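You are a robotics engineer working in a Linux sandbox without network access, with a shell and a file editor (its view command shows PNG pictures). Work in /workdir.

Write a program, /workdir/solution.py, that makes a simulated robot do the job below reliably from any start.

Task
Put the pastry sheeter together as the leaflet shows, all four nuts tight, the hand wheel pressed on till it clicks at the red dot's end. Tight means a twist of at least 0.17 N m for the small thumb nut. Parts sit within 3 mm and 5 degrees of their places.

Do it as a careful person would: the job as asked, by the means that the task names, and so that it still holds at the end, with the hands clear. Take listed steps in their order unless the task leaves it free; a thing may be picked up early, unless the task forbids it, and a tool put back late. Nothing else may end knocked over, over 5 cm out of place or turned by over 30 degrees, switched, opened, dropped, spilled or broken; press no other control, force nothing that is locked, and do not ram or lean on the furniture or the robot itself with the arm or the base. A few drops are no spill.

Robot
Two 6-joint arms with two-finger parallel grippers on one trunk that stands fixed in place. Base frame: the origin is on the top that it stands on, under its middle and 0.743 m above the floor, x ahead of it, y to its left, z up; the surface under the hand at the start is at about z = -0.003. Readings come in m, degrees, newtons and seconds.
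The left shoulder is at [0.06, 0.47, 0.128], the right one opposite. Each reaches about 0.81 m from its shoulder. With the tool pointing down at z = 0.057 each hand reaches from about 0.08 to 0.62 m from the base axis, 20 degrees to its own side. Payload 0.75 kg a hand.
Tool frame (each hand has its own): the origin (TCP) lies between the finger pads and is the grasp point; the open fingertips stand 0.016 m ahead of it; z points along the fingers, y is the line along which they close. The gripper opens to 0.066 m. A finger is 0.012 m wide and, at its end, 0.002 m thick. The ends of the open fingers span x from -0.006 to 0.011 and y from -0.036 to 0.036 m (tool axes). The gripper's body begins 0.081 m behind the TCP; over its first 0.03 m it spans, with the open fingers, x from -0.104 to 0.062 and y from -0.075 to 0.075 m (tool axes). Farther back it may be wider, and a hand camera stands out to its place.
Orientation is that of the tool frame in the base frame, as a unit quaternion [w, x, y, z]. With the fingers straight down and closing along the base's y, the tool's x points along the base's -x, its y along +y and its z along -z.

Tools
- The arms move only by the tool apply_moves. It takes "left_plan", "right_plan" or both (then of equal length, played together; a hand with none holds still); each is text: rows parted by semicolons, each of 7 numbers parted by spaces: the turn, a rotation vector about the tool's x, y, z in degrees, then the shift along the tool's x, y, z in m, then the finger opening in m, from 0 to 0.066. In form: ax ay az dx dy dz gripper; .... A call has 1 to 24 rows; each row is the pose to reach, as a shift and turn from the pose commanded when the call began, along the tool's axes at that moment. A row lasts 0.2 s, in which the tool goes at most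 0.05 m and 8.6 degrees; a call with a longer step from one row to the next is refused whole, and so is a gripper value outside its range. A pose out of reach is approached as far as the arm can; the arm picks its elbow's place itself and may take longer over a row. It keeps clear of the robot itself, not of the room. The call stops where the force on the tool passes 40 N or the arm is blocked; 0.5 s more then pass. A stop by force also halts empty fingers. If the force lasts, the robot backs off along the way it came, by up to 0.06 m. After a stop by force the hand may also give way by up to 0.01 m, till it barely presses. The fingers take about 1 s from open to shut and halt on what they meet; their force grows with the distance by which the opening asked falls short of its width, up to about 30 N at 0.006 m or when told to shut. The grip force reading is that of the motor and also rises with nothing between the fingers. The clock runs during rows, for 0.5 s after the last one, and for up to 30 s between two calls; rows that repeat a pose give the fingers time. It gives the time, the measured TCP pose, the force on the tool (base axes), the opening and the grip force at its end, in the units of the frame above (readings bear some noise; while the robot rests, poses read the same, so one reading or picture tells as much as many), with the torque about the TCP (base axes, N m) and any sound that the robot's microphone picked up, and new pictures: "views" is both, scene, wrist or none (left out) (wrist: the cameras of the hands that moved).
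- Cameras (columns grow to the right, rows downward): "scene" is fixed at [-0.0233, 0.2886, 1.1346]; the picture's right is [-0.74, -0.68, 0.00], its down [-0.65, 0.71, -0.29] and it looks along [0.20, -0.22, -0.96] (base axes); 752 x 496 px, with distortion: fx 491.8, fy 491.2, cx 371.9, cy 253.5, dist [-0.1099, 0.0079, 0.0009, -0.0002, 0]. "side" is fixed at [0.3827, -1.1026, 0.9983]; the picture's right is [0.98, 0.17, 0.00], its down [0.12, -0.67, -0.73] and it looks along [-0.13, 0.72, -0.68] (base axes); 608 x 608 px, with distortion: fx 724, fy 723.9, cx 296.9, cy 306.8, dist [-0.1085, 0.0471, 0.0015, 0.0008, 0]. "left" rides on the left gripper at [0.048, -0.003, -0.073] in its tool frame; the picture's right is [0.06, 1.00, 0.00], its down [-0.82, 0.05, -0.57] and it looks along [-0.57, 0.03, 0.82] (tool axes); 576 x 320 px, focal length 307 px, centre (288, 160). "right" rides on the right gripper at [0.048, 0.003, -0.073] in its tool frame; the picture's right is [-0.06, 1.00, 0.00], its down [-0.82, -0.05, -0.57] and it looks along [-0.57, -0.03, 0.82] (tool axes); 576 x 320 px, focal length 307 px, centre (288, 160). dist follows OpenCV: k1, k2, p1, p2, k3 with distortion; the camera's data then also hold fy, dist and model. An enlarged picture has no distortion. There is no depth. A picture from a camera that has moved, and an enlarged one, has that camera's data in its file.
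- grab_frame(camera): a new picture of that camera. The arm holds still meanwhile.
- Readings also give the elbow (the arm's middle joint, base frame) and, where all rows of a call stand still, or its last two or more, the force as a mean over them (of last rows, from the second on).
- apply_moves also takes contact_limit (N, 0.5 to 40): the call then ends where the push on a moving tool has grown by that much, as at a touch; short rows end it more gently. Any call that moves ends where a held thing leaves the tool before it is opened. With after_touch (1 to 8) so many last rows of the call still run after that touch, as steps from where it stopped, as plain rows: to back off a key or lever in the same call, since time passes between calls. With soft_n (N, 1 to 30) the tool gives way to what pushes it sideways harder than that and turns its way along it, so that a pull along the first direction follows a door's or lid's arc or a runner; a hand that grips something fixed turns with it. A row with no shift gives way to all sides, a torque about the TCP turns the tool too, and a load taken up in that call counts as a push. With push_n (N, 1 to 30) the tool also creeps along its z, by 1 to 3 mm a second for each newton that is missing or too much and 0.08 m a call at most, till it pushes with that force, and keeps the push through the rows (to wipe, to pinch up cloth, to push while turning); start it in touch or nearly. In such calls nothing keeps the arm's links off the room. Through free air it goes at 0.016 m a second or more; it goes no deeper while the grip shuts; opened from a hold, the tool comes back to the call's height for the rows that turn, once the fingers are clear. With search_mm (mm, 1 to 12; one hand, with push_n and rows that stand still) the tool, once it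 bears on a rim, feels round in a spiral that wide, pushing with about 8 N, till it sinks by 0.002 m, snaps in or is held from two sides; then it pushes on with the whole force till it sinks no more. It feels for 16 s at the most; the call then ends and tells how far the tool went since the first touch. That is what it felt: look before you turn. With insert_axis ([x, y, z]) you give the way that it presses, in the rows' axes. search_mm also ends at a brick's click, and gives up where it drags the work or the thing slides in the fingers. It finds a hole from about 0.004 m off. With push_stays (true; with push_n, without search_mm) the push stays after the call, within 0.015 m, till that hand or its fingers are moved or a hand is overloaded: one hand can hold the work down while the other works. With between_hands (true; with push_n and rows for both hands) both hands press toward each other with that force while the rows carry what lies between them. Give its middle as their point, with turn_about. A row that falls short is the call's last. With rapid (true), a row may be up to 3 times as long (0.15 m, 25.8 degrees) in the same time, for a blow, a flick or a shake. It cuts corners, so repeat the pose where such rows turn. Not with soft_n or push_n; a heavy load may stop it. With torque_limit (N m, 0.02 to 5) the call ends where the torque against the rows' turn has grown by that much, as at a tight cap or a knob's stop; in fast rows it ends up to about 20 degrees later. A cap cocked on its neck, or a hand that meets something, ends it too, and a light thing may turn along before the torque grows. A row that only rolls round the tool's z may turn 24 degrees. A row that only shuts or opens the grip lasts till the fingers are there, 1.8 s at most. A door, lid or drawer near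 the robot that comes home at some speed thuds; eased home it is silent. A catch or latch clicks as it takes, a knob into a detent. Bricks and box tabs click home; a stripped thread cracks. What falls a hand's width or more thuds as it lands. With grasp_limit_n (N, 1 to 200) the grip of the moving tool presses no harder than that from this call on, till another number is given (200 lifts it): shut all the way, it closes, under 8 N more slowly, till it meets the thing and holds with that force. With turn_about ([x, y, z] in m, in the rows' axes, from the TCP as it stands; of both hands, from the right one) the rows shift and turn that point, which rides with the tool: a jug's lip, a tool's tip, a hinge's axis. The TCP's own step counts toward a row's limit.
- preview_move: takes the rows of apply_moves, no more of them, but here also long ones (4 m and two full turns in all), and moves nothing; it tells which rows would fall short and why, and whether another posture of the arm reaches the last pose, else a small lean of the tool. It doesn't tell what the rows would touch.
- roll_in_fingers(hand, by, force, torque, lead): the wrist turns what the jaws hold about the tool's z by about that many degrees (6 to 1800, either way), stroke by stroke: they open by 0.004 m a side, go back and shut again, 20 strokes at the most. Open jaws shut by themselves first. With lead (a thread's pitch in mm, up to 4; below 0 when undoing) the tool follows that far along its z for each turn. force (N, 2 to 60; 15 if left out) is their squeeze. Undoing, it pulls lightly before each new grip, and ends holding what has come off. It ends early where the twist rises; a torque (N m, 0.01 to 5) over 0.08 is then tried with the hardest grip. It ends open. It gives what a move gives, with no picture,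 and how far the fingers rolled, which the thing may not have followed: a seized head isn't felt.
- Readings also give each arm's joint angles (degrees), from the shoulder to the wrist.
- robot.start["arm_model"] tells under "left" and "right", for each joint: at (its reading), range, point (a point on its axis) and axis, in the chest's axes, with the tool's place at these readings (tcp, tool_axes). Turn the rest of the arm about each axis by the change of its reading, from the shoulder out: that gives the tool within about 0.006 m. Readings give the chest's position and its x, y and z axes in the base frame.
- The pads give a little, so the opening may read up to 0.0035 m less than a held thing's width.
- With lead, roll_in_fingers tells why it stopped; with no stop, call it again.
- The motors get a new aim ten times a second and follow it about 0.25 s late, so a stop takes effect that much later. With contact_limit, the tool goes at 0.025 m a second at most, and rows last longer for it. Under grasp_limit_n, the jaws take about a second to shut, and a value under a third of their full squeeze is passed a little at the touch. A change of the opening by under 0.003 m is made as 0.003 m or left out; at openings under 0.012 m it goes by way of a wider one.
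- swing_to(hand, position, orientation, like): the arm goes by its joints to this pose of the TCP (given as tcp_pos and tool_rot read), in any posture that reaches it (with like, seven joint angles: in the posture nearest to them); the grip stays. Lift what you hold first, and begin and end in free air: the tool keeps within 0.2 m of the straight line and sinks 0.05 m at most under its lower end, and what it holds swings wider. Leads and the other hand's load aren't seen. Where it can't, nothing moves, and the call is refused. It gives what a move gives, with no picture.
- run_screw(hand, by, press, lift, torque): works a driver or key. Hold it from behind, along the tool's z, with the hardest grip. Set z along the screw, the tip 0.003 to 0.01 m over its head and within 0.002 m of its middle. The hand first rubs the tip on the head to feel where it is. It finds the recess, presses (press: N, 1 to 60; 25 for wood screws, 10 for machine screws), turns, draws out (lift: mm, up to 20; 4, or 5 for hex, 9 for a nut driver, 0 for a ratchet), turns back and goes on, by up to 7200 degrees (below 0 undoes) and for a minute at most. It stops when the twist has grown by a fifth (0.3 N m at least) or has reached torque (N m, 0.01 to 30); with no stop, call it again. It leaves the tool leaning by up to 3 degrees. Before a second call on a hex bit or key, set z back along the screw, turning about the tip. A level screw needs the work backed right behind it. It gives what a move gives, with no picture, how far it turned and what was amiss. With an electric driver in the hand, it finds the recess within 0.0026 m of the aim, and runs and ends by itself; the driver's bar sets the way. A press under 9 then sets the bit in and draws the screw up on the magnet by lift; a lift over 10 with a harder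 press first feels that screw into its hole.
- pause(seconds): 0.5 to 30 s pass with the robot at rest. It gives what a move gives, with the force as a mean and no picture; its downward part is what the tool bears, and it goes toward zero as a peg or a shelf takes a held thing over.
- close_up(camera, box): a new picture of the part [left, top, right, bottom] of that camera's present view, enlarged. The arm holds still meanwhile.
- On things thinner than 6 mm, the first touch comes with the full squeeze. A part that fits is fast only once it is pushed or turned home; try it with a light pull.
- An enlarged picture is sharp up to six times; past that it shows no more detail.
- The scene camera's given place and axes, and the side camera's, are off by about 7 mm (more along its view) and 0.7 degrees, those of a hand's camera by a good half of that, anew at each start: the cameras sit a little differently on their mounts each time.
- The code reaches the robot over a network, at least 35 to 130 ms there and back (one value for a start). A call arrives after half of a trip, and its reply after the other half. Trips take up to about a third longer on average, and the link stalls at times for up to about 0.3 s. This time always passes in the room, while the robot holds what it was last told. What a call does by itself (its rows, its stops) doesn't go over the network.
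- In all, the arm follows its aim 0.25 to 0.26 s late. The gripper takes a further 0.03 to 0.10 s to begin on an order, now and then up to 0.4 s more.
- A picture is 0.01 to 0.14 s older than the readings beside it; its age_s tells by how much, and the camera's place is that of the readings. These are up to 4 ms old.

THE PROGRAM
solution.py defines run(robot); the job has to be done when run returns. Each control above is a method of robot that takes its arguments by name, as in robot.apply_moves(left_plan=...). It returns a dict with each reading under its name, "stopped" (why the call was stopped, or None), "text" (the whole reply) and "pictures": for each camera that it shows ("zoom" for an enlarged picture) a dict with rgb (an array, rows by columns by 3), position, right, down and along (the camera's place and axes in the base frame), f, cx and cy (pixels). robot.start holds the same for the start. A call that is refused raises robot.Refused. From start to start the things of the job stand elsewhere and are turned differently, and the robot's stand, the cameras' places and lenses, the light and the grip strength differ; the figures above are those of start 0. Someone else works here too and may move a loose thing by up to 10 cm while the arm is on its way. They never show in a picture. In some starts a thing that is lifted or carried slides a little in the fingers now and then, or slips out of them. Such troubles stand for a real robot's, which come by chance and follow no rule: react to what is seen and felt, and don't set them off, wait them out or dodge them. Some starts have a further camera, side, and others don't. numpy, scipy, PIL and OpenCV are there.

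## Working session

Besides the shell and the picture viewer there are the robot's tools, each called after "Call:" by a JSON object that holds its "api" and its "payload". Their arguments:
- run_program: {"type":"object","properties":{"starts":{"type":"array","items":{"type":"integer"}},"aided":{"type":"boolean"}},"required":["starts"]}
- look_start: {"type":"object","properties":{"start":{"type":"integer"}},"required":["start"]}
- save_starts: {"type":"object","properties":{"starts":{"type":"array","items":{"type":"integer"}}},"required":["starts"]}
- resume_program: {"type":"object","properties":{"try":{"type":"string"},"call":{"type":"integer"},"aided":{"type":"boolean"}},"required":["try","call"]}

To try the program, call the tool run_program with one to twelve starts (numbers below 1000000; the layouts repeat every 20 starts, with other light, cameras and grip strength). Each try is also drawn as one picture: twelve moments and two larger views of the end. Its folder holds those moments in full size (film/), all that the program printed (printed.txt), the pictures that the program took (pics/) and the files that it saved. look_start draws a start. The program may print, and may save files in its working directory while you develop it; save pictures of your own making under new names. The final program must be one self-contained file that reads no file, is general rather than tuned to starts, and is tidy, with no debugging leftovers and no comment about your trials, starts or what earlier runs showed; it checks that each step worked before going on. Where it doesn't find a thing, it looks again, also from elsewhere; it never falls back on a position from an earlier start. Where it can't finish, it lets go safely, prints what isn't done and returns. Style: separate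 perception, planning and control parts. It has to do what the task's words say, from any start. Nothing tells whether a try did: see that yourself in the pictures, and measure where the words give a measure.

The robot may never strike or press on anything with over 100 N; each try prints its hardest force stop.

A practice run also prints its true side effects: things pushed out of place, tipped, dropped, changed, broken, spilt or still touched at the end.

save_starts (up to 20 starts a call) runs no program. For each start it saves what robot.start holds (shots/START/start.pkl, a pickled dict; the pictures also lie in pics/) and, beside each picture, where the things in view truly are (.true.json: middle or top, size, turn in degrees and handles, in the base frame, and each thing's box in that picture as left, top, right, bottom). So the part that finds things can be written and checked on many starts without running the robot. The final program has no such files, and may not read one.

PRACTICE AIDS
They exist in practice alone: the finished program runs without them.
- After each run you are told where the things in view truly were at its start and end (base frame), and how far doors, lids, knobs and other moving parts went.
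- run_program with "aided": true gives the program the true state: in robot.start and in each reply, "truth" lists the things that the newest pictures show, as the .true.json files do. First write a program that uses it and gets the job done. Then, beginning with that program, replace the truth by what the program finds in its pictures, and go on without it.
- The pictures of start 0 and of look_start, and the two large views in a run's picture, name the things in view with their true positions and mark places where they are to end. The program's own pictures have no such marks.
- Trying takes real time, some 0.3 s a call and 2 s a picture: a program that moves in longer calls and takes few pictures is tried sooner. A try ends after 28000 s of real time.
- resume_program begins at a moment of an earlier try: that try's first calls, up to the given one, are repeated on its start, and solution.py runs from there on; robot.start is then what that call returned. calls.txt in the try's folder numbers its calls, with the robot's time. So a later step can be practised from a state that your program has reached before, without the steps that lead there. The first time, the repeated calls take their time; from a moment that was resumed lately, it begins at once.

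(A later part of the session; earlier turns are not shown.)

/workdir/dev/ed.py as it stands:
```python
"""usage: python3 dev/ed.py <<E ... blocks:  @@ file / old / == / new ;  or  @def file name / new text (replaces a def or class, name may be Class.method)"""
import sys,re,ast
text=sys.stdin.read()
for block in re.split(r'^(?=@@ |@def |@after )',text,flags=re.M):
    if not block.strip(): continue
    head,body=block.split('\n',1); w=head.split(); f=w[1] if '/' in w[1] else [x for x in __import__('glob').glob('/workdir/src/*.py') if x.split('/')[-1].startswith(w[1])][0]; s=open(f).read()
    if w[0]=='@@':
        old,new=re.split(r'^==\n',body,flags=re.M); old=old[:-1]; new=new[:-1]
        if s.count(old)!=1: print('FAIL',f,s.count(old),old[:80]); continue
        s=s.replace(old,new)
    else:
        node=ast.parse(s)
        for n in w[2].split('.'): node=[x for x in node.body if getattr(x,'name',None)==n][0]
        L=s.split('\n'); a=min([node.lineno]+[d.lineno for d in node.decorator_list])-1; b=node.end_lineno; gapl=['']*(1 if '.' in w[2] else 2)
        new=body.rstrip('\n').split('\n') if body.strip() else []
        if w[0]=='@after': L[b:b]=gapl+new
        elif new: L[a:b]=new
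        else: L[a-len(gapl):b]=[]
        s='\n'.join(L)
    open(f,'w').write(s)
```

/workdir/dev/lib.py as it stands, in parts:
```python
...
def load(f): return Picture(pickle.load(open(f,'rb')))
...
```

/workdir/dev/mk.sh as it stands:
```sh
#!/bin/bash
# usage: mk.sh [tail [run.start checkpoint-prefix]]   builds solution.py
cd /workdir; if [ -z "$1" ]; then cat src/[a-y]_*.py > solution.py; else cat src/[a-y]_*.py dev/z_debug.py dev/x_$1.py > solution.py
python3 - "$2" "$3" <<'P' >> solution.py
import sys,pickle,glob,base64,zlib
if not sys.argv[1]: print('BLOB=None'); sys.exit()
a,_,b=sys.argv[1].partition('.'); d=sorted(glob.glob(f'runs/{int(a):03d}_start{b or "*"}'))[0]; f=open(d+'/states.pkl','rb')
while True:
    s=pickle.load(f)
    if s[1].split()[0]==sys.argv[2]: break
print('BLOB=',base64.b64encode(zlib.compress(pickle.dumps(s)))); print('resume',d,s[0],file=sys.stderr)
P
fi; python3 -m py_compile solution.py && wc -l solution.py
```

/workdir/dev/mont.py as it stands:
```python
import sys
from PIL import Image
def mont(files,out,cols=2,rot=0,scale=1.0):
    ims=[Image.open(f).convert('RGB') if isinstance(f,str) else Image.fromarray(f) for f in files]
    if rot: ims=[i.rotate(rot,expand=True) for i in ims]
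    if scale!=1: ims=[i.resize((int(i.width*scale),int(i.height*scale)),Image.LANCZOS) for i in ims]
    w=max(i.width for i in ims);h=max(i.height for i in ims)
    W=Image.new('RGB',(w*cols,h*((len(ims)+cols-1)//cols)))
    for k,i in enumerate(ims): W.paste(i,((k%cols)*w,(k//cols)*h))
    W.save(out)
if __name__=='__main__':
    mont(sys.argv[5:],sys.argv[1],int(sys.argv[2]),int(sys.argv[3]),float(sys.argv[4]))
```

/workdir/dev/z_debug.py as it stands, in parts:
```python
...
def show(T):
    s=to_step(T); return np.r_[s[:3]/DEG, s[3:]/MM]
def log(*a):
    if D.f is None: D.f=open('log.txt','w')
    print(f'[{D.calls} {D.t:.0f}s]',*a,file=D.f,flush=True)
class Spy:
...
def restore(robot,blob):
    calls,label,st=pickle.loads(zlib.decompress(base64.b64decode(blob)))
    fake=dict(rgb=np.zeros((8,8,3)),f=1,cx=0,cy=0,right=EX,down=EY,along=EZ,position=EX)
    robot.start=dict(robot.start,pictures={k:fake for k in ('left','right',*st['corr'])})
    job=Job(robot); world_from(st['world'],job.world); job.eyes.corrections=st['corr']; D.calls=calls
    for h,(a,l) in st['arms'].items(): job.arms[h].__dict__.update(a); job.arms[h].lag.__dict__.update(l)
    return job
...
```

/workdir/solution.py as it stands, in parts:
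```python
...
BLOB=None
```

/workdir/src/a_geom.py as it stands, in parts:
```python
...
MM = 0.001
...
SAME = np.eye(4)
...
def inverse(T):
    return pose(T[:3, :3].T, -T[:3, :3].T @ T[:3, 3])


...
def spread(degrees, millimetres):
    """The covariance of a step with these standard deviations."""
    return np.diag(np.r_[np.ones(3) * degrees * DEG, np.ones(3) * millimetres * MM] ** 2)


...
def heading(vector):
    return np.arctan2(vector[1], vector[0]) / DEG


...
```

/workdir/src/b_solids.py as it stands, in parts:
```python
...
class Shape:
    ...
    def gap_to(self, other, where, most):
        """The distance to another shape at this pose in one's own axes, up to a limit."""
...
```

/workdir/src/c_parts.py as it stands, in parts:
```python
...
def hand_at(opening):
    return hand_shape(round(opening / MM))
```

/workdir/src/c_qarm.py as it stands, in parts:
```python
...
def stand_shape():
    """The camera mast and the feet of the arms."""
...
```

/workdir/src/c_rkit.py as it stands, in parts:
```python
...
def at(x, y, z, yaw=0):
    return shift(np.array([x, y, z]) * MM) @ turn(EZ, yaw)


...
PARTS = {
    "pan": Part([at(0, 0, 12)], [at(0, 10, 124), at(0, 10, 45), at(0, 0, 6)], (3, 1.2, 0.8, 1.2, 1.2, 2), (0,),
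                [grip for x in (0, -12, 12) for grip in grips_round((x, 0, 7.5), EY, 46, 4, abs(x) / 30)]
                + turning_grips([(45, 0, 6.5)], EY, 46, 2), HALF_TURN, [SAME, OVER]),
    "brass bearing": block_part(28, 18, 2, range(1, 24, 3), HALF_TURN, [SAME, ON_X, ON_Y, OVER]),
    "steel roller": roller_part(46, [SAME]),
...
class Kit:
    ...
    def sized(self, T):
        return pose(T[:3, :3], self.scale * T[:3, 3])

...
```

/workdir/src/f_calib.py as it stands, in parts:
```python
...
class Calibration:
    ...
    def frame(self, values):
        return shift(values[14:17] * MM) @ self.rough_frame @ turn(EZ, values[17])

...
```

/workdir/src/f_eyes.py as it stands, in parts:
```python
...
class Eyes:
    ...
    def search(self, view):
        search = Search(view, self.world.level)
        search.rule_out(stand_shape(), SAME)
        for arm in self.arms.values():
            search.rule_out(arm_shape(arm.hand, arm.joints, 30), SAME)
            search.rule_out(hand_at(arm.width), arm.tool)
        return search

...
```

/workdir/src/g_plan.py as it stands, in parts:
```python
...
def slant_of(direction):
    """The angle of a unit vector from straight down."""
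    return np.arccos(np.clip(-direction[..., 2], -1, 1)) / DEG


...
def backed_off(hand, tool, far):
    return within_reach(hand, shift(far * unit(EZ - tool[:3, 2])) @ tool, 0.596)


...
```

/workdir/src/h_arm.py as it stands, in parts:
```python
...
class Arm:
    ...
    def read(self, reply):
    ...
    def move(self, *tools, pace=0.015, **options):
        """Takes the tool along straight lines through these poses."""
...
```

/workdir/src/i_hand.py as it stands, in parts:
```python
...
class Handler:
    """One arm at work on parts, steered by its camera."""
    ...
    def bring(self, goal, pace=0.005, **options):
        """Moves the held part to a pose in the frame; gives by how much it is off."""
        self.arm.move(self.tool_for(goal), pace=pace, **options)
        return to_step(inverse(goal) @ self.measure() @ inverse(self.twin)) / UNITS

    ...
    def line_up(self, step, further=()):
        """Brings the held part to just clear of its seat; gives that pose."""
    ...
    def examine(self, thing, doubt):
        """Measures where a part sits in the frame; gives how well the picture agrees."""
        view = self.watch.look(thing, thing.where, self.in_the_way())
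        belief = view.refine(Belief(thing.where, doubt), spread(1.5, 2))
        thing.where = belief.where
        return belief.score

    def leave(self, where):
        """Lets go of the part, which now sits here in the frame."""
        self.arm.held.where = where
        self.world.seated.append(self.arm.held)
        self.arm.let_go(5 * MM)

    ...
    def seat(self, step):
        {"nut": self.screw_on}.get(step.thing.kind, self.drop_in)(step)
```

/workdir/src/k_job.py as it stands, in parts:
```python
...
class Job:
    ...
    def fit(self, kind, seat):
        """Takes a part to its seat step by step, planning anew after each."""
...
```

```bash
cd /workdir && cat src/f_eyes.py dev/z_debug.py dev/lib.py dev/lg.sh
```

```text
def turning_step(shape):
    return 360 / round(shape.radius / (0.65 * MM) + 2)


def lying_doubt(thing, millimetres):
    """The covariance of a thing on the table whose place is known this well."""
    degrees = min(7, 0.7 * millimetres * MM / thing.shape.radius / DEG)
    doubt = carried(pose(thing.where[:3, :3].T), spread((0.7, 0.7, degrees), (millimetres, millimetres, 1.5)))
    return doubt + spread({"wheel": (8, 4, 0), "guard": (3, 0, 0)}.get(thing.kind, 0), 0)


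def face_of(thing):
    part = PARTS[thing.kind]
    return int(np.argmax([max((face @ twin)[2, :3] @ thing.where[2, :3] for twin in part.twins) for face in part.faces]))


class Eyes:
    """Keeps the world up to date from the fixed cameras and those of the hands."""
    TABLE = (-0.14, 0.9), (-0.62, 0.62)

    def __init__(self, robot, world, arms):
        self.robot, self.world, self.arms = robot, world, arms
        self.corrections = {name: SAME for name in ("scene", "side") if name in robot.start["pictures"]}

    def whole(self, name, camera=None):
        return Picture(self.robot.grab_frame(camera=name)["pictures"][name], camera)

    def enlarged(self, name, wide, low, high):
        size = wide.size * np.clip(((high - low) / wide.size).max(), 0.17, 0.999)
        low = np.clip((low + high - size) / 2, 0, wide.size - size - 0.01)
        reply = self.robot.close_up(camera=name, box=np.r_[low, low + size].tolist())
        return Picture(reply["pictures"]["zoom"], wide.camera)

    def hand_picture(self, arm):
        return self.whole(arm.hand, arm.tool @ arm.mount)

    def close_to(self, arm, wide, points, margin):
        pixels = wide.pixels(points)
        return self.enlarged(arm.hand, wide, pixels.min(0) - margin, pixels.max(0) + margin)

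    def overview(self, name="scene"):
        """A search of the table as a fixed camera sees it, the robot itself ruled out."""
        wide = self.whole(name)
        wide.camera = self.corrections[name] @ wide.told
        pictures = [wide]
        for corner in itertools.product((0, 0.32, 0.64), repeat=2):
            grid = wide.size * (corner + np.array(list(itertools.product(np.linspace(0, 0.36, 6), repeat=2))))
            if (np.abs(wide.on_level(grid, 0)[:, :2] - (0.31, 0)) < (0.41, 0.58)).all(1).any():
                pictures.append(self.enlarged(name, wide, grid[0], grid[-1]))
        return self.search(plan_view(pictures, *self.TABLE, self.world.level))

    def survey(self, arm, point):
        """The same for the table round a point, as a hand's camera sees it."""
        return self.search(plan_view([self.hand_picture(arm)], *(point[:2, None] + (-0.17, 0.17)), self.world.level))

    def search(self, view):
        search = Search(view, self.world.level)
        search.rule_out(stand_shape(), SAME)
        for arm in self.arms.values():
            search.rule_out(arm_shape(arm.hand, arm.joints, 30), SAME)
            search.rule_out(hand_at(arm.width), arm.tool)
        return search

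    def find_frame(self):
        """Finds the leaflet and the frame, and from that the kit's size, roughly."""
        world = self.world
        for name in 2 * list(self.corrections):
            search = self.overview(name)
            score, size, where = search.find_with_size("leaflet", spun([turn(EZ, -15)], 1.5, 30))
            if score > 0.15:
                world.leaflet = Thing("leaflet", shape_of("leaflet", size), where, 10)
                search.rule_out(world.leaflet.shape, where)
            score, size, where = search.find_with_size("frame", spun([SAME], 5, 180))
            if score > 0.2:
                world.kit = Kit(size)
                world.frame = Thing("frame", world.kit.shape("frame"), where)
                return search.view
        raise Setback("the frame is nowhere to be seen")

    def true_up(self, name, search):
        """Corrects a fixed camera's pose by the frame, whose place the hands have measured."""
        where = self.world.frame.where
        doubt = carried(inverse(where) @ search.view.camera, spread(0.6, 6))
        fit = locate([search.view], self.world.assembly(), where, doubt)
        if fit.score > 0.2:
            self.corrections[name] = where @ inverse(fit.where)

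    def is_gone(self, search, thing):
        """Whether a thing's place is in plain view without the thing."""
        fit = fit_edges([search.view], [(thing.shape, SAME)], thing.where, lying_doubt(thing, 3), reaches=(6, 4, 2))
        covered = silhouette(search.view, thing.shape, thing.where) > 0
        return (covered.any() and search.taken[covered].mean() < 0.2
                and fit.closure * colour_agreement(search.view, search.shades, thing.shape, fit.where) < 0.1)

    def on_stand(self, search, kind):
        """Finds a stand together with the parts that it bears; the stand comes last."""
        kit = self.world.kit
        places = {name: kit.sized(T) for name, T in STANDS[kind].items() if self.world.missing(name)} | {kind: SAME}
        first = next(iter(places.values()))
        members = [(kit.shape(name), inverse(first) @ T) for name, T in places.items()]
        for fit in search.find(members, spun([first], turning_step(members[0][0])))[:2]:
            if fit.score > 0.2:
                where = search.grounded(fit.where @ inverse(first), SAME)
                yield [Thing(name, kit.shape(name), where @ T) for name, T in places.items()]

    def on_table(self, search, kind, faces, count):
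        """Things that may be of this kind and lie on one of these faces, the likeliest first."""
        kit, found = self.world.kit, []
        shape = kit.shape(kind)
        for face in faces:
            lie = kit.lie(kind, face)
            span = 360 / sum(angle_between((lie @ twin)[2, :3], lie[2, :3]) < 1 for twin in kit.twins(kind))
            found += [(fit.score, Thing(kind, shape, search.grounded(fit.where, lie)))
                      for fit in search.find([(shape, SAME)], spun([lie], turning_step(shape), span), count)]
        return [thing for score, thing in sorted(found, key=lambda entry: -entry[0]) if score > 0.2]

    def lies_near(self, pictures, kind, point, screens):
        """For each of its faces, the likeliest way for a part to lie on it near a point."""
        level, half = self.world.level, self.world.kit.shape(kind).radius + 0.035
        search = Search(plan_view(pictures, *(point[:2, None] + (-half, half)), level, half / 170), level)
        for shape, where, _ in screens:
            search.rule_out(shape, where)
        return [thing for face in PARTS[kind].faces for thing in self.on_table(search, kind, [face], 0)[:1]]

    def candidates(self, search, kind, any_face):
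        """Groups of things that may hold a missing part of this kind, the likeliest first."""
        stand = next((name for name, parts in STANDS.items() if kind in parts), None)
        if stand and not any(thing.kind == stand for thing in self.world.stands):
            yield from self.on_stand(search, stand)
        faces, places = PARTS[kind].faces if any_face else PARTS[kind].faces[:1], []
        for thing in self.on_table(search, kind, faces, self.world.missing(kind)):
            if all(np.linalg.norm(thing.middle - place) > 0.015 + 0.4 * thing.shape.radius for place in places):
                places.append(thing.middle)
                yield [thing]

    def screens(self, picture, arm, but):
        other = self.arms[OTHER[arm.hand]]
        screens = [(hand_at(other.width), other.tool, 3 * MM)] + fingers_in(picture, arm)
        if other.held not in (but, None):
            screens.append((other.held.shape, other.tool @ other.hold, 3 * MM))
        return screens + [(shape, where, 0.0) for shape, where, _ in self.world.bodies(but)]

    def pictures_of(self, arm, things):
        wide = self.hand_picture(arm)
        margin = 0.025 * wide.f / gap(wide.camera, things[0].where)[0]
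        close = self.close_to(arm, wide, np.vstack([moved(t.where, t.shape.points) for t in things]), margin)
        return wide, close, self.screens(wide, arm, things[0])

    def identify(self, arms, things):
        """Checks that a stand and its parts are about where they are thought to be, and
        gives them at their true poses. Each of the arms looks from another side."""
        first = things[0]
        for arm in arms:
            wide, close, screens = self.pictures_of(arm, things)
            members = [(thing.shape, inverse(first.where) @ thing.where) for thing in things]
            fit = locate([close], members, first.where, lying_doubt(first, 9), screens, count=6)
            if fit.closure * colour_agreement(wide, hues(wide), first.shape, fit.where, screens) < 0.25:
                continue
            correction = levelled(fit.where, first.where) @ inverse(first.where)
            for thing in things:
                thing.where, thing.doubt = correction @ thing.where, 2.0
            for thing in things[:-1]:
                around = screens + [(other.shape, other.where, 0.0) for other in things if other is not thing]
                thing.where = locate([close], [(thing.shape, SAME)], thing.where, lying_doubt(thing, 2), around).where
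                if thing.kind == "steel roller":
                    self.is_turned_round(close, thing, thing.where, around)
            return things
        return []

    def recognise(self, arms, thing):
        """The same for a part on the table, which may lie on any of its faces."""
        merits, best = {}, []
        for arm in arms:
            wide, close, screens = self.pictures_of(arm, [thing])
            if not best:
                options = self.lies_near([wide, close], thing.kind, thing.middle, screens)
                merits = {option: 0.04 * (face_of(option) == 0) for option in options + [replace(thing)]}
            shades, seen = hues(wide), []
            for option in merits:
                fit = locate([close], [(option.shape, SAME)], option.where, lying_doubt(option, option.doubt), screens)
                option.where, option.doubt = levelled(fit.where, option.where), 2.0
                merits[option] += 0.75 * fit.score + 0.25 * fit.closure + 0.2 * np.log(fit.count + 1)
                seen += [option] * bool(fit.closure * colour_agreement(wide, shades, option.shape, fit.where, screens) > 0.25)
            best = sorted(set(seen + best), key=merits.get)[-1:]
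            if best and all(merits[best[0]] > merit + 0.12 for option, merit in merits.items()
                            if face_of(option) != face_of(best[0])):
                break
        return best

    def is_turned_round(self, picture, roller, where, screens):
        """Weighs up which of the steel roller's ends is the long one, and corrects its pose."""
        kit = self.world.kit
        screens = screens + [(kit.shape("white roller"), where, -2 * MM)]
        for (side, T), (length, end) in itertools.product(zip((1, -1), HALF_TURN), ((1, "long end"), (-1, "short end"))):
            fit = fit_edges([picture], [(kit.shape(end), SAME)], where @ T, spread(0.2, 0.3), screens, reaches=(3, 2))
            roller.proof += side * length * fit.score
        if roller.proof >= 0:
            return False
        roller.where, roller.proof = roller.where @ HALF_TURN[1], -roller.proof
        return True

    def sight(self, arm, thing, doubt, last=None):
        """Where a loose thing is by this arm's reckoning, from close by."""
        picture = self.hand_picture(arm)
        screens = self.screens(picture, arm, thing)
        fit = locate([picture], [(thing.shape, SAME)], thing.where, doubt, screens, last=last)
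        if fit.closure * colour_agreement(picture, hues(picture), thing.shape, fit.where, screens) < 0.2:
            self.world.forget(thing)
            raise Setback(f"the {thing.kind} is not where it was")
        if thing.kind == "steel roller" and self.is_turned_round(picture, thing, fit.where, screens):
            raise Setback("the steel roller lies the other way round")
        return fit.where

    def sight_frame(self, arm, pictures, prior, millimetres):
        """Where the frame is by this arm's reckoning."""
        screens = self.screens(pictures[0], arm, self.world.frame)
        if arm.held:
            screens.append((arm.held.shape, arm.tool @ arm.hold, 0.5 * MM))
        doubt = carried(inverse(prior) @ arm.tool, spread(0.22 * millimetres, millimetres))
        return locate(pictures, self.world.assembly(), prior, doubt, screens, count=2, most=40)


@dataclass(eq=False)
class Belief:
    where: np.ndarray
    doubt: np.ndarray
    score: float = 0.0
    rest: np.ndarray = None     # the step that the last view put down to the camera's place


@dataclass(eq=False)
class View:
    """A picture of a part, and what may hide it."""
    picture: Picture
    shape: Shape
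    screens: list

    @staticmethod
    def bias(picture, where):
        return depth_doubt(picture, where, 0.01) + spread(0.4, 0.2)

    def refine(self, belief, slack=0, origin=SAME, unsure=0):
        """A belief in the light of this picture. The belief may count from an origin, whose
        error adds the covariance unsure to that of the part."""
        prior = origin @ belief.where
        doubt = belief.doubt + unsure + self.bias(self.picture, prior)
        fit = locate([self.picture], [(self.shape, SAME)], prior, doubt, self.screens, slack=slack)
        stiffness = np.linalg.inv(doubt)
        pull, gain = stiffness @ to_step(inverse(prior) @ fit.where), belief.doubt @ stiffness
        return Belief(belief.where @ from_step(belief.doubt @ pull),
                      belief.doubt - gain @ (doubt - fit.covariance) @ gain.T,
                      belief.score + fit.score - 0.002 * fit.strain ** 2, np.dot(unsure, pull))


class Watch:
    """The camera of a hand at rest, trained on the frame. All poses here are in the frame."""

    def __init__(self, eyes, arm):
        self.eyes, self.arm, self.world = eyes, arm, eyes.world
        frame, wide = self.world.frame, eyes.hand_picture(arm)
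        close = eyes.close_to(arm, wide, moved(frame.where, frame.shape.points), 5)
        fit = eyes.sight_frame(arm, [wide, close], frame.where, 2.5)
        self.wide = wide.taken_from(inverse(fit.where) @ wide.camera)

    def look(self, thing, where, screens):
        """A view of a part that is about here, trued up by the frame beside it."""
        picture = self.eyes.close_to(self.arm, self.wide, moved(where, thing.shape.points), 25)
        screens, rest = screens + fingers_in(picture, self.arm), self.world.assembly(but=thing)
        nudge = fit_edges([picture], rest, SAME, spread((0.03, 0.03, 0.3), (0.5, 0.5, 0.2)),
                          screens + [(thing.shape, where, 2 * MM)])
        if nudge.strain > 1.5:
            self.wide = self.wide.taken_from(inverse(nudge.where) @ self.wide.camera)
            self.world.frame.where = levelled(self.world.frame.where @ nudge.where, self.world.frame.where)
        return View(picture.taken_from(inverse(nudge.where) @ picture.camera), thing.shape,
                    screens + [(shape, T, 0.0) for shape, T in rest])


# ---------------------------------------------------------------- debug harness
import pickle, time, os, traceback, base64, zlib
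np.set_printoptions(precision=2, suppress=True, linewidth=200)
class D: keys=set(); f=None; calls=0; n=0; t=0; truth=None; pics=True; depth=0; raw=True
def show(T):
    s=to_step(T); return np.r_[s[:3]/DEG, s[3:]/MM]
def log(*a):
    if D.f is None: D.f=open('log.txt','w')
    print(f'[{D.calls} {D.t:.0f}s]',*a,file=D.f,flush=True)
class Spy:
    def __init__(s,robot): s.r=robot; s.start=robot.start; s.Refused=robot.Refused; D.truth=robot.start.get('truth')
    def __getattr__(s,n):
        def call(**k):
            try: r=getattr(s.r,n)(**k)
            except s.r.Refused as e: log('REFUSED',n,e); raise
            D.calls+=1; D.t=r.get('time_s',D.t)
            if r.get('truth'): D.truth=r['truth']
            extra=[l for l in r['text'].split('\n') if l.strip() and not l.startswith(('time_s','left_','right_','chest','truth')) and 'joints allow' not in l]
            if n not in ('grab_frame','close_up') and (extra or r['stopped']): log('   >',n,' | '.join(extra)[:400])
            return r
        return call
def overlay(pic, groups, screens=(), up=2):
    im = cv2.resize(pic.rgb, None, fx=up, fy=up, interpolation=cv2.INTER_CUBIC)
    for members, where in groups:
        p,t,rim = visible_edges(pic, members, where, screens)
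        px,n = drawn(pic, where, p, t)
        for a,b,r in zip(px,n,rim):
            d=b[::-1]*(1,-1)*0.8
            cv2.line(im, tuple(((a*up-0.5-d)*16).astype(int)), tuple(((a*up-0.5+d)*16).astype(int)), (255,0,255) if r else (0,255,255), 1, cv2.LINE_AA, 4)
    return im
def save(name,im): cv2.imwrite(name+'.jpg',im[...,::-1],[cv2.IMWRITE_JPEG_QUALITY,85])
_shape_of,_hand_shape,_fingertips=shape_of,hand_shape,fingertips
def _tag(fn,name):
    def g(*a):
        s=fn(*a); s.tag=(name,tuple(x if isinstance(x,(str,int)) else float(x) for x in a)); return s
    return g
shape_of,hand_shape,fingertips=_tag(_shape_of,'shape_of'),_tag(_hand_shape,'hand_shape'),_tag(_fingertips,'fingertips')
def pic_data(p):
    key=zlib.crc32(p.rgb); new=key not in D.keys; D.keys.add(key)
    c=p.camera; return dict(key=key,png=new and cv2.imencode('.jpg',p.rgb,[cv2.IMWRITE_JPEG_QUALITY,96,cv2.IMWRITE_JPEG_SAMPLING_FACTOR,cv2.IMWRITE_JPEG_SAMPLING_FACTOR_444])[1].tobytes(),f=p.f,cx=p.centre[0],cy=p.centre[1],right=c[:3,0],down=c[:3,1],along=c[:3,2],position=c[:3,3])
finger_shape=_tag(finger_shape,'finger_shape')
_locate=locate
def locate(pictures,members,prior,covariance,screens=(),*a,**k):
    fit=_locate(pictures,members,prior,covariance,screens,*a,**k); D.n+=1
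    tag=lambda s:getattr(s,'tag',None)
    log(f'   fit#{D.n} {tag(members[0][0])[1][0]} s={fit.score:.2f}/{fit.closure:.2f} n={fit.count} st={fit.strain:.1f}',show(inverse(prior)@fit.where))
    with open('fits.pkl','ab') as f:
        pickle.dump(dict(n=D.n,pics=[pic_data(p) for p in pictures],members=[(tag(s),T) for s,T in members],prior=prior,cov=covariance,screens=[(tag(s),T,g) for s,T,g in screens if tag(s)],where=fit.where,score=fit.score,truth=D.truth),f)
    return fit
def trace(cls,name,fmt):
    fn=getattr(cls,name)
    def g(*a,**k):
        r=fn(*a,**k); log(fmt(r,*a,**k)); return r
    setattr(cls,name,g)
trace(Job,'inspect',lambda r,s,things:f' IDENT {things[0].kind} {(things[0].middle[:2]*1000).round()} '+(f'face {face_of(r[0])} {(r[0].middle[:2]*1000).round()} {vs_truth(s.world,r[0],inverse(s.world.frame.where)@r[0].where)}' if r else 'NO'))
_is_gone=Eyes.is_gone
def is_gone(s,search,t):
    r=_is_gone(s,search,t); r and log(' GONE',t.kind); return r
Eyes.is_gone=is_gone
def _setback(s,m): Exception.__init__(s,m); log('SETBACK',m)
Setback.__init__=_setback
def lean(T): return angle_between(T[:3,2],-EZ)
TN={'pan':'flour pan','blue block':'blue gap block','steel roller':'steel drive roller','white roller':'white upper roller','bar':'clamp bar','board':'feed board','guard':'finger guard','nut':'small thumb nut','wheel':'hand wheel'}
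def vs_truth(world,thing,where):
    """truth minus belief: x y z (mm, frame axes) and yaw"""
    th=D.truth or []; f=[t for t in th if 'frame' in t['name']]; c=[t for t in th if t['name']==TN.get(thing.kind,thing.kind)]
    if not f or not c: return ''
    f=f[0]; W=shift([*f['centre'][:2],f['foot_top_z'][0]+FEET*world.kit.scale])@turn(EZ,f['yaw'])
    m=moved(W@where,thing.shape.middle); t=min(c,key=lambda t:np.linalg.norm(t['centre']-m))
    return 'T'+str(np.r_[W[:3,:3].T@(t['centre']-m)/MM,(t['yaw']-heading((W@where)[:3,0])+45)%90-45].round(1))
trace(Handler,'bring',lambda r,s,goal,*a,**k:f'  z={goal[2,3]/MM:.0f} err {r.round(1)} F {s.arm.force.round(0).astype(int)} slip {show(s.arm.hold@s.arm.grip.tool)[[1,3,5]].round(1)} {vs_truth(s.world,s.arm.held,goal@from_step(r*UNITS)@s.twin)}')
trace(Handler,'post_watch',lambda r,s,*a:f' WATCH from {(s.watch.wide.camera[:3,3]/MM).round(0)}')
for n in ('pick_up','take_over'): trace(Handler,n,lambda r,s,c:f' PICKED {c.thing.kind} w={s.arm.width/MM:.1f}/{c.grip.width/MM:.1f} off {show(s.arm.hold@c.grip.tool).round(1)}')
trace(Handler,'seat',lambda r,s,c:f' SEATED {c.thing.kind} {show(inverse(c.where@c.twin)@c.thing.where).round(1)} {vs_truth(s.world,c.thing,c.where)}')
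trace(Handler,'nut_height',lambda r,s,*a:f'  nut at {r:.1f} F {s.arm.force.round(0)}')
trace(Handler,'twist',lambda r,s,n,span,tq:f'   twist {span} {tq} {r}')
_next_step=next_step
def next_step(world,*a,**k):
    t=time.process_time(); c=_next_step(world,*a,**k)
    log('PLAN',c and f'{c.action}: {c.thing.kind} {c.hand} lean {lean((world.frame.where@c.where@c.twin if c.action=="seat" else c.where)@c.grip.tool):.0f} drop {c.drop/MM:.0f} at {c.where[:3,3]}','%.1fs'%(time.process_time()-t)); return c
def world_state(w):
    th=lambda t:t and (t.kind,t.shape.tag,t.where,t.doubt)
    return dict(level=w.level,scale=w.kit.scale,frame=th(w.frame),leaflet=th(w.leaflet),**{n:[th(t) for t in getattr(w,n)] for n in ('loose','stands','seated')})
def world_from(s,w):
    th=lambda t:t and Thing(t[0],shape_of(*t[1][1]),t[2],t[3])
    w.level=s['level']; w.kit=Kit(s['scale']); w.frame=th(s['frame']); w.leaflet=th(s['leaflet'])
    for n in ('loose','stands','seated'): setattr(w,n,[th(t) for t in s[n]])
    return w
ARM_KEYS='offsets flex mount aim aim_known opening'.split()
def checkpoint(job,label):
    st=dict(world=world_state(job.world),corr=job.eyes.corrections,arms={h:({k:getattr(a,k) for k in ARM_KEYS},a.lag.__dict__) for h,a in job.arms.items()})
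    job.robot.apply_moves(left_plan=f'0 0 0 0 0 0 {job.arms["left"].opening}',views='both') if False else job.robot.pause(seconds=0.5)
    with open('states.pkl','ab') as f: pickle.dump((D.calls,label,st),f)
    log('CHECKPOINT',D.calls,label)
def restore(robot,blob):
    calls,label,st=pickle.loads(zlib.decompress(base64.b64decode(blob)))
    fake=dict(rgb=np.zeros((8,8,3)),f=1,cx=0,cy=0,right=EX,down=EY,along=EZ,position=EX)
    robot.start=dict(robot.start,pictures={k:fake for k in ('left','right',*st['corr'])})
    job=Job(robot); world_from(st['world'],job.world); job.eyes.corrections=st['corr']; D.calls=calls
    for h,(a,l) in st['arms'].items(): job.arms[h].__dict__.update(a); job.arms[h].lag.__dict__.update(l)
    return job
def true_frame(th):
    f=[t for t in th if 'frame' in t['name']][0]
    nom={'sheeter frame':499,'flour pan':207,'steel drive roller':288.3,'white upper roller':268.3,'feed board':226.1,'finger guard':195.2}
    k=sum(sum(t['size']) for t in th if t['name'] in nom)/sum(nom[t['name']] for t in th if t['name'] in nom)*1000
    return shift([*f['centre'][:2],f['foot_top_z'][0]])@turn(EZ,f['yaw']),k
import glob, pickle, json, sys, time, os
for _f in sorted(glob.glob('/workdir/src/[a-y]_*.py')):
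    exec(compile(open(_f).read(), _f, 'exec'))
from PIL import Image
sys.path.insert(0,'/workdir/dev')
from mont import mont
np.set_printoptions(precision=2, suppress=True, linewidth=170)
def overlay(pic, groups, screens=(), up=2, img=None):
    im = cv2.resize(pic.rgb, None, fx=up, fy=up, interpolation=cv2.INTER_CUBIC) if img is None else img
    for members, where in groups:
        p,t,rim = visible_edges(pic, members, where, screens)
        px,n = drawn(pic, where, p, t)
        for a,b,r in zip(px,n,rim):
            d=b[::-1]*(1,-1)*0.8
            cv2.line(im, tuple(((a*up-0.5-d)*16).astype(int)), tuple(((a*up-0.5+d)*16).astype(int)), (255,0,255) if r else (0,255,255), 1, cv2.LINE_AA, 4)
    return im
def show(T): 
    s=to_step(T); return np.r_[s[:3]/DEG, s[3:]/MM]
def load(f): return Picture(pickle.load(open(f,'rb')))
def readlog(run):
    out=[]
    with open(f'/workdir/runs/{run}/log.pkl','rb') as f:
        while True:
            try: out.append(pickle.load(f))
            except EOFError: break
    return out
def rtcp(r,h):
    q=r[h+'_tool_rot']; return pose(Rotation.from_quat([q[1],q[2],q[3],q[0]]).as_matrix(),r[h+'_tcp_pos'])
def truth(s): return json.load(open(f'/workdir/shots/{s%20}/pics/000_scene.true.json'))['things']
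def true_frame(th):
    f=[t for t in th if 'frame' in t['name']][0]
    nom={'sheeter frame':499,'flour pan':207,'steel drive roller':288.3,'white upper roller':268.3,'feed board':226.1,'finger guard':195.2}
    k=sum(sum(t['size']) for t in th if t['name'] in nom)/sum(nom[t['name']] for t in th if t['name'] in nom)*1000
    return shift([*f['centre'][:2],f['foot_top_z'][0]])@turn(EZ,f['yaw']),k
I4=np.eye(4)
def refine_shape(make,params,views,free=None,iters=4,reach=4,cov=None,verbose=True,damp=0.5):
    """views: [picture, where, k, screens]; joint fit of shape params (mm) and per-view poses"""
    from scipy.spatial import cKDTree
    names=free or list(params); cov=spread(5,10) if cov is None else cov
    for it in range(iters):
        H=np.eye(len(names))*damp; g=np.zeros(len(names)); cache={}; sc=[]
        for v in views:
            pic,where,k,scr=v[:4]
            if k not in cache: cache[k]=[make(k,**params)]+[make(k,**{**params,n:params[n]+0.02}) for n in names]
            shs=cache[k]; M=[(shs[0],I4)]
            f=fit_edges([pic],M,v[4] if len(v)>4 else where,cov,scr,where,reaches=(reach,2)); where=v[1]=f.where; sc.append(f.score)
            m=EdgeMatches(pic,M,where,scr,reach*2); r,w,J=m.residuals(where,max(0.7,reach/(1+it)/1.5)); w=w*np.where(m.rim,1,.5)
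            eye=moved(inverse(where),pic.camera[:3,3]); P=[]
            for s in shs[1:]:
                pts=s.outline(eye)[0]; d,i=cKDTree(pts).query(m.points)
                P.append(((pts[i]-m.points)*J[:,3:]).sum(1)/0.02*(d<0.1*MM))
            P=np.array(P).T
            A=(J.T*w)@J+np.linalg.inv(cov); B=(J.T*w)@P
            H+=(P.T*w)@P-B.T@np.linalg.solve(A,B); g+=(P.T*w)@r-B.T@np.linalg.solve(A,(J.T*w)@r)
        d=np.linalg.solve(H,g)
        for n,x in zip(names,d): params[n]+=float(np.clip(x,-1.5,1.5))
        if verbose and it in (0,iters-1): print('score %.3f'%np.mean(sc),' '.join(f'{n}={params[n]:.2f}({s:.2f})' for n,s in zip(names,np.sqrt(np.diag(np.linalg.inv(H))))))
    return params
def survey_of(run):
    o=pickle.load(open(f'/workdir/runs/{run}/survey.pkl','rb'))
    return [Picture(o['scene']['pictures']['scene'])]+[Picture(t['pictures']['zoom']) for t in o['tiles']],o
NAMES={'sheeter frame':'frame','flour pan':'pan','brass bearing':'brass bearing','blue gap block':'blue block','black bearing':'black bearing','steel drive roller':'steel roller','white upper roller':'white roller','clamp bar':'bar','feed board':'board','finger guard':'guard','small thumb nut':'nut'}
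def true_poses(th):
    W,k=true_frame(th); out=[]
    for t in th:
        n=t['name']
        if n not in NAMES: continue
        T=shift([*t['centre'][:2],t['foot_top_z'][0] if 'roller' not in n else t['centre'][2]])@turn(EZ,t['yaw']-(90 if 'roller' in n else 0))
        if 'steel' in n: T=T@shift([-0.01*k,0,0])
        out.append((NAMES[n],T))
    return out,round(k,3)
def stream(path):
    out=[]
    with open(path,'rb') as f:
        while True:
            try: out.append(pickle.load(f))
            except EOFError: return out
def rundir(r):
    a,_,b=str(r).partition('.'); return sorted(glob.glob(f'/workdir/runs/{int(a):03d}_start{b or "*"}'))[0]
def thaw(r):
    sh=lambda t: globals()[t[0]](*t[1])
    r=dict(r); r['pics']=[Picture(dict(p,rgb=cv2.imdecode(np.frombuffer(p['png'],np.uint8),1))) for p in r['pics']]
    r['members']=[(sh(t),T) for t,T in r['members']]; r['screens']=[(sh(t),T,g) for t,T,g in r['screens']]; return r
def fits_of(run):
    R=stream(rundir(run)+'/fits.pkl'); K={}
    for r in R:
        for p in r['pics']:
            if 'key' in p: p['png']=K.setdefault(p['key'],p['png'])
    return {r['n']:r for r in R}
def world_from(s,w):
    th=lambda t:t and Thing(t[0],shape_of(*t[1][1]),t[2],t[3])
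    w.level=s['level']; w.kit=Kit(s['scale']); w.frame=th(s['frame']); w.leaflet=th(s['leaflet'])
    for n in ('loose','stands','seated'): setattr(w,n,[th(t) for t in s[n]])
    return w
#!/bin/bash
# lg.sh [run] : compact log
d=$(ls -d /workdir/runs/${1:-*}* | tail -1); echo $d; grep -v "fit#\|^    [ ~^a-z]\|^$\|CHECKPOINT\|IDENT" $d/log.txt | tr -s ' ' | sed 's/\[ /[/g; s/ \]/]/g' | cut -c1-190
```

```bash
cd /workdir && cat > dev/t25.py <<'E'
exec(open('dev/lib.py').read())
import re
out=pickle.load(open('runs/039_start20/prev.pkl','rb'))
st=stand_shape()
bad=[o for o in out if 'every row is in reach' not in o[2]]
print(len(out),len(bad)); print(bad[0][2][:300])
rows=[]
for c,P,t in out:
    m=re.search(r'[Rr]ows? (\d+)',t)
    if 'every row is in reach' in t or not m: 
        continue
    i=int(m.group(1))-1; T=P[i]
    g=hand_at(.04).gap_to(st,inverse(T),.2)
    rows.append((c[1],round(g*1e3),i,np.round(T[:3,3],3),round(slant_of(T[:3,2])),round(heading(T[:3,0])),round(heading(T[:3,3]-np.r_[c,0]))))
for cc in (0,.47):
  r=sorted([x for x in rows if x[0]==cc],key=lambda x:-x[1]); print([x[1] for x in r])
  for x in r[:8]: print(x)
E
python3 dev/t25.py
```

```text
210 172
left hand would fall short: row 12, 13, 14, 15, 16, 17, 18, 19 (row 12: the arm would meet the robot's body; short by 0.004 m and 0.0 degrees; no clear posture reaches the last pose from here)
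[65, 23, 22, 21, 16, 15, 15, 15, 14, 13, 13, 12, 12, 11, 11, 11, 11, 11, 11, 11, 10, 10, 10, 10, 9, 9, 9, 9, 9, 8, 8, 8, 8, 8, 7, 7, 7, 7, 7, 7, 7, 7, 7, 6, 6, 6, 6, 5, 5, 4, 4, 4, 4, 4, 3, 3, 3, 3, 3, 2, 2, 2, 2, 2, 2, 2, 2, 2, 2, 2, 1, 1, 1, 1, 1, 1, 1, 1, 1, 1, 0, 0, -1, -1, -1, -1, -1, -1, -1, -2, -2, -2, -2, -3, -3, -3, -3, -4, -4, -4, -4, -4, -5, -5, -5, -6, -6, -6, -6, -7, -7, -7, -7, -8, -8, -9, -9, -9, -10, -10, -10, -11, -11, -11, -11, -12, -12, -13, -13, -13, -13, -13, -14, -14, -14, -14, -14, -15, -15, -15, -16]
(0, 65, 0, array([-0.14,  0.26,  0.05]), 0, -109, 118)
(0, 23, 13, array([ 0.04, -0.03,  0.12]), 35, 43, -33)
(0, 22, 17, array([ 0.04, -0.  ,  0.12]), 20, 65, -2)
(0, 21, 17, array([0.03, 0.03, 0.12]), 35, 133, 42)
(0, 16, 3, array([ 0.1 , -0.09,  0.12]), 35, 172, -39)
(0, 15, 17, array([0.04, 0.  , 0.12]), 0, 126, 0)
(0, 15, 16, array([0.04, 0.04, 0.12]), 35, 115, 47)
(0, 15, 11, array([0.  , 0.04, 0.12]), 35, 18, 84)
[23, 20, 20, 18, 18, 17, 16, 16, 16, 15, 15, 15, 14, 14, 13, 12, 11, 11, 9, 6, 5, 5, -5, -6, -7, -10, -16, -18, -21, -21, -22]
(0.47, 23, 9, array([0.22, 0.48, 0.02]), 0, -139, 5)
(0.47, 20, 10, array([0.21, 0.47, 0.05]), 35, 114, 2)
(0.47, 20, 9, array([0.22, 0.5 , 0.02]), 20, -93, 9)
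(0.47, 18, 8, array([0.24, 0.48, 0.02]), 20, 126, 4)
(0.47, 18, 9, array([0.22, 0.45, 0.02]), 0, -121, -7)
(0.47, 17, 8, array([0.23, 0.41, 0.02]), 20, 28, -19)
(0.47, 16, 10, array([0.12, 0.33, 0.05]), 35, 15, -65)
(0.47, 16, 9, array([0.23, 0.46, 0.02]), 0, -109, -3)
```

```bash
cd /workdir && python3 dev/ed.py <<'E'
@@ g_plan
(stand_shape(), SAME, 8 * MM)
==
(stand_shape(), SAME, 15 * MM)
E
cat > dev/x_wheel.py <<'E'
def press_on(self, step):
    arm=self.arm; seat=step.where
    top=self.line_up(step)
    log('grip',show(arm.grip.tool),arm.grip.width, 'tool in frame', (inverse(self.frame)@arm.tool).round(2))
    for x in (9,6,3,0,-3,-6,-10,-14,-18):
        e=self.bring(seat@at(x,0,0),0.002,touching=True)
        log(' x',x,'reached',x+e[3],'frame',show(self.world.frame.where)[2:5])
        if 'click' in arm.reply['text']: log(arm.reply.keys(), arm.reply['text']); break
    self.leave(seat@step.twin)
    arm.move(backed_off(self.hand,arm.tool,.04))
    log(self.examine(step.thing,spread(1,2)))
Handler.seat=lambda s,st:press_on(s,st)
def run(robot):
    robot=Spy(robot)
    try:
        job=restore(robot,BLOB); w=job.world
        job.fit('wheel',w.kit.sized(PARTS['wheel'].seats[0]))
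    except Exception: log(traceback.format_exc())
E
dev/mk.sh wheel 38 16; sed -n '/def wheel/,/^$/p' src/c_parts.py; grep -n '"wheel' src/c_parts.py
```

```text
2791 solution.py
def wheel_solids():
    return ([cylinder((-5.7, 0, 0), (5.7, 0, 0), 30, "red", 0.5),
             cylinder((-16.4, 0, 0), (-5.7, 0, 0), 11.5, "red"),
             cylinder((5.7, 0, 20.2), (31, 0, 20.2), 6.05, "black", taper=1.5)],
            [circle((-16.4, 0, 0), -EX, 6.9)])

def wheel_stand_solids():
    jaws = [box((s * 6.6, s * 13.9), (-26, 26), (5.7, 18.8), "brown", 0.8) for s in SIDES]
    return [box((-20, 20), (-35, 35), (0, 5.7), "brown", 0.8)] + jaws, []

124:    "wheel": wheel_solids,
127:    "wheel stand": wheel_stand_solids,resume runs/038_start20 1175
```

Call:
{"api": "resume_program", "payload": {"try": "038_start20", "call": 1175, "aided": true}}

```text
start 20: the program ran to its end; ended at 1868 s after 87 calls; force stops 0; side effects: none; picture: runs/040_start20/film.png
truly, at the start (base frame, m): sheeter frame middle [0.304, 0.019, 0.057], turned 77.0 degrees; flour pan middle [0.368, 0.251, 0.003], turned 101.0 degrees; brass bearing middle [0.403, -0.157, 0.005], turned -148.0 degrees; brass bearing middle [0.226, -0.429, 0.005], turned -28.0 degrees; blue gap block middle [0.141, -0.154, 0.015], turned 168.0 degrees; blue gap block middle [0.263, -0.53, 0.015], turned 116.0 degrees; black bearing middle [0.543, -0.331, 0.008], turned 10.0 degrees; black bearing middle [0.407, -0.314, 0.008], turned 71.0 degrees; steel drive roller middle [0.111, 0.271, 0.019], turned -34.0 degrees; white upper roller middle [0.171, 0.242, 0.019], turned 146.0 degrees; clamp bar middle [0.307, -0.167, 0.002], turned -83.0 degrees; feed board middle [0.48, 0.247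, 0.02], turned 91.0 degrees; clamp bar middle [0.461, -0.159, 0.002], turned -179.0 degrees; feed board middle [0.362, 0.475, 0.02], turned -165.0 degrees; finger guard middle [0.141, -0.023, 0.019], turned -101.0 degrees; small thumb nut middle [0.335, -0.232, 0.004], turned -125.0 degrees
truly, at the end (base frame, m): sheeter frame middle [0.304, 0.019, 0.057], turned 77.0 degrees; flour pan middle [0.304, 0.02, 0.016], turned 77.0 degrees; brass bearing middle [0.286, -0.059, 0.033], turned 77.0 degrees; blue gap block middle [0.287, -0.059, 0.06], turned -103.0 degrees; blue gap block middle [0.321, 0.097, 0.06], turned -103.0 degrees; black bearing middle [0.322, 0.097, 0.089], turned -103.0 degrees; black bearing middle [0.287, -0.058, 0.089], turned 77.0 degrees; steel drive roller middle [0.306, 0.027, 0.041], turned 167.0 degrees; white upper roller middle [0.304, 0.019, 0.078], turned -13.0 degrees; clamp bar middle [0.286, -0.058, 0.106], turned -103.0 degrees; feed board middle [0.348, 0.01, 0.033], turned 77.0 degrees; clamp bar middle [0.322, 0.096, 0.106], turned 77.0 degrees; feed board middle [0.26, 0.03, 0.033], turned 77.0 degrees; finger guard middle [0.332, 0.013, 0.084], turned -103.0 degrees; small thumb nut middle [0.335, -0.232, 0.004], turned -125.0 degrees; small thumb nut middle [0.263, -0.053, 0.119], turned -71.0 degrees
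```

```bash
cd /workdir && dev/lg.sh 040 | cut -c1-220; grep -A25 dict_keys runs/040_start20/log.txt | cut -c1-300 | grep -v "^right\|^left\|^chest" | head -8
```

```text
/workdir/runs/040_start20
[1175 0s] PLAN pick up: wheel right lean 32 drop 0 at [0.16 -0.27 0.02] 1.5s
[1191 1785s] PICKED wheel w=10.1/10.6 off [-0.3 -1.2 -0.1 1.3 -1. -0.7]
[1191 1785s] PLAN take over: wheel left lean 45 drop 0 at [0.18 -0.1 0.14] 1.9s
[1211 1811s] PICKED wheel w=9.9/11.2 off [-0. -0.8 -0.3 -0.9 -0.1 1.3]
[1211 1811s] PLAN seat: wheel left lean 0 drop 0 at [0.12 0. 0.04] 0.1s
[1218 1833s] WATCH from [1. 206. 112.]
[1223 1835s] z=43 err [0.2 0.3 0.6 -1. 0.6 0.5] F [3 -3 -2] slip [-1.8 -1.1 2.8] 
[1226 1837s] z=43 err [0.3 0.4 -0. 0.4 -0.8 1.1] F [-2 3 -1] slip [-1.8 -1.1 2.7] 
[1229 1838s] z=43 err [-0.2 0.1 0.2 0.2 -1.1 0.9] F [0 -1 0] slip [-1.8 -1.1 2.7] 
[1232 1840s] z=43 err [0.6 -0.3 -0.3 -0.2 1.8 -1.4] F [-1 2 0] slip [-1.8 -1.1 2.7] 
[1232 1840s] grip [0. 155.88 90. 19.95 -9.03 23.98] 0.0112409 tool in frame [[-1. 0.01 -0.03 0.15]
 [0.01 1. -0.01 0.02]
 [0.03 -0.01 -1. 0.06]
 [0. 0. 0. 1.]]
[1235 1842s] z=43 err [0.3 -0.3 -0.1 2.8 -0.1 -0.2] F [-2 7 -2] slip [-1.8 -1.1 2.8] 
[1235 1842s] x 9 reached 11.843317840759779 frame [77.82 297.54 19.12]
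[1238 1844s] z=43 err [0.5 -0.4 0.6 5.6 -1.4 -0.2] F [-4 9 1] slip [-1.8 -1.1 2.8] 
[1238 1844s] x 6 reached 11.572937712898156 frame [77.82 297.54 19.12]
[1241 1846s] z=43 err [0.6 -0.7 1.1 8.5 -3.1 -0.9] F [-2 7 2] slip [-1.8 -1.1 2.7] 
[1241 1846s] x 3 reached 11.496047807675987 frame [77.82 297.54 19.12]
[1244 1849s] z=43 err [1. -0.9 1.3 11.4 -3.4 -0.8] F [-3 11 0] slip [-1.8 -1.1 2.7] 
[1244 1849s] x 0 reached 11.405327777268603 frame [77.82 297.54 19.12]
[1247 1852s] z=43 err [1.3 -1.1 1.7 14.2 -4.8 -1.8] F [-3 14 2] slip [-1.8 -1.1 2.6] 
[1247 1852s] x -3 reached 11.18180659553231 frame [77.82 297.54 19.12]
[1250 1855s] z=43 err [-0.9 -5.8 1.6 10.7 -6.1 -1.1] F [1 9 -1] slip [-6.9 -0.8 2.9] 
[1250 1855s] x -6 reached 4.694851968260476 frame [77.82 297.54 19.12]
[1253 1858s] z=43 err [0.7 -1.4 0.8 13.5 -6.2 -1.9] F [4 4 -1] slip [-7.1 -0.7 2.8] 
[1253 1858s] x -10 reached 3.512102203826897 frame [77.82 297.54 19.12]
[1256 1861s] z=43 err [0.9 -1.3 1.8 17.3 -8.5 -1.5] F [-1 12 0] slip [-7.1 -0.7 2.7] 
[1256 1861s] x -14 reached 3.28814748905684 frame [77.82 297.54 19.12]
[1259 1864s] z=43 err [0.9 -1.7 2. 19. -6.2 -1.8] F [-2 15 2] slip [-7.2 -1.5 2.7] 
[1259 1864s] x -18 reached 1.0440627283174884 frame [77.82 297.54 19.12]
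[1260 1866s] > apply_moves heard: snap
[1262 1868s] 0.531370449153109
```

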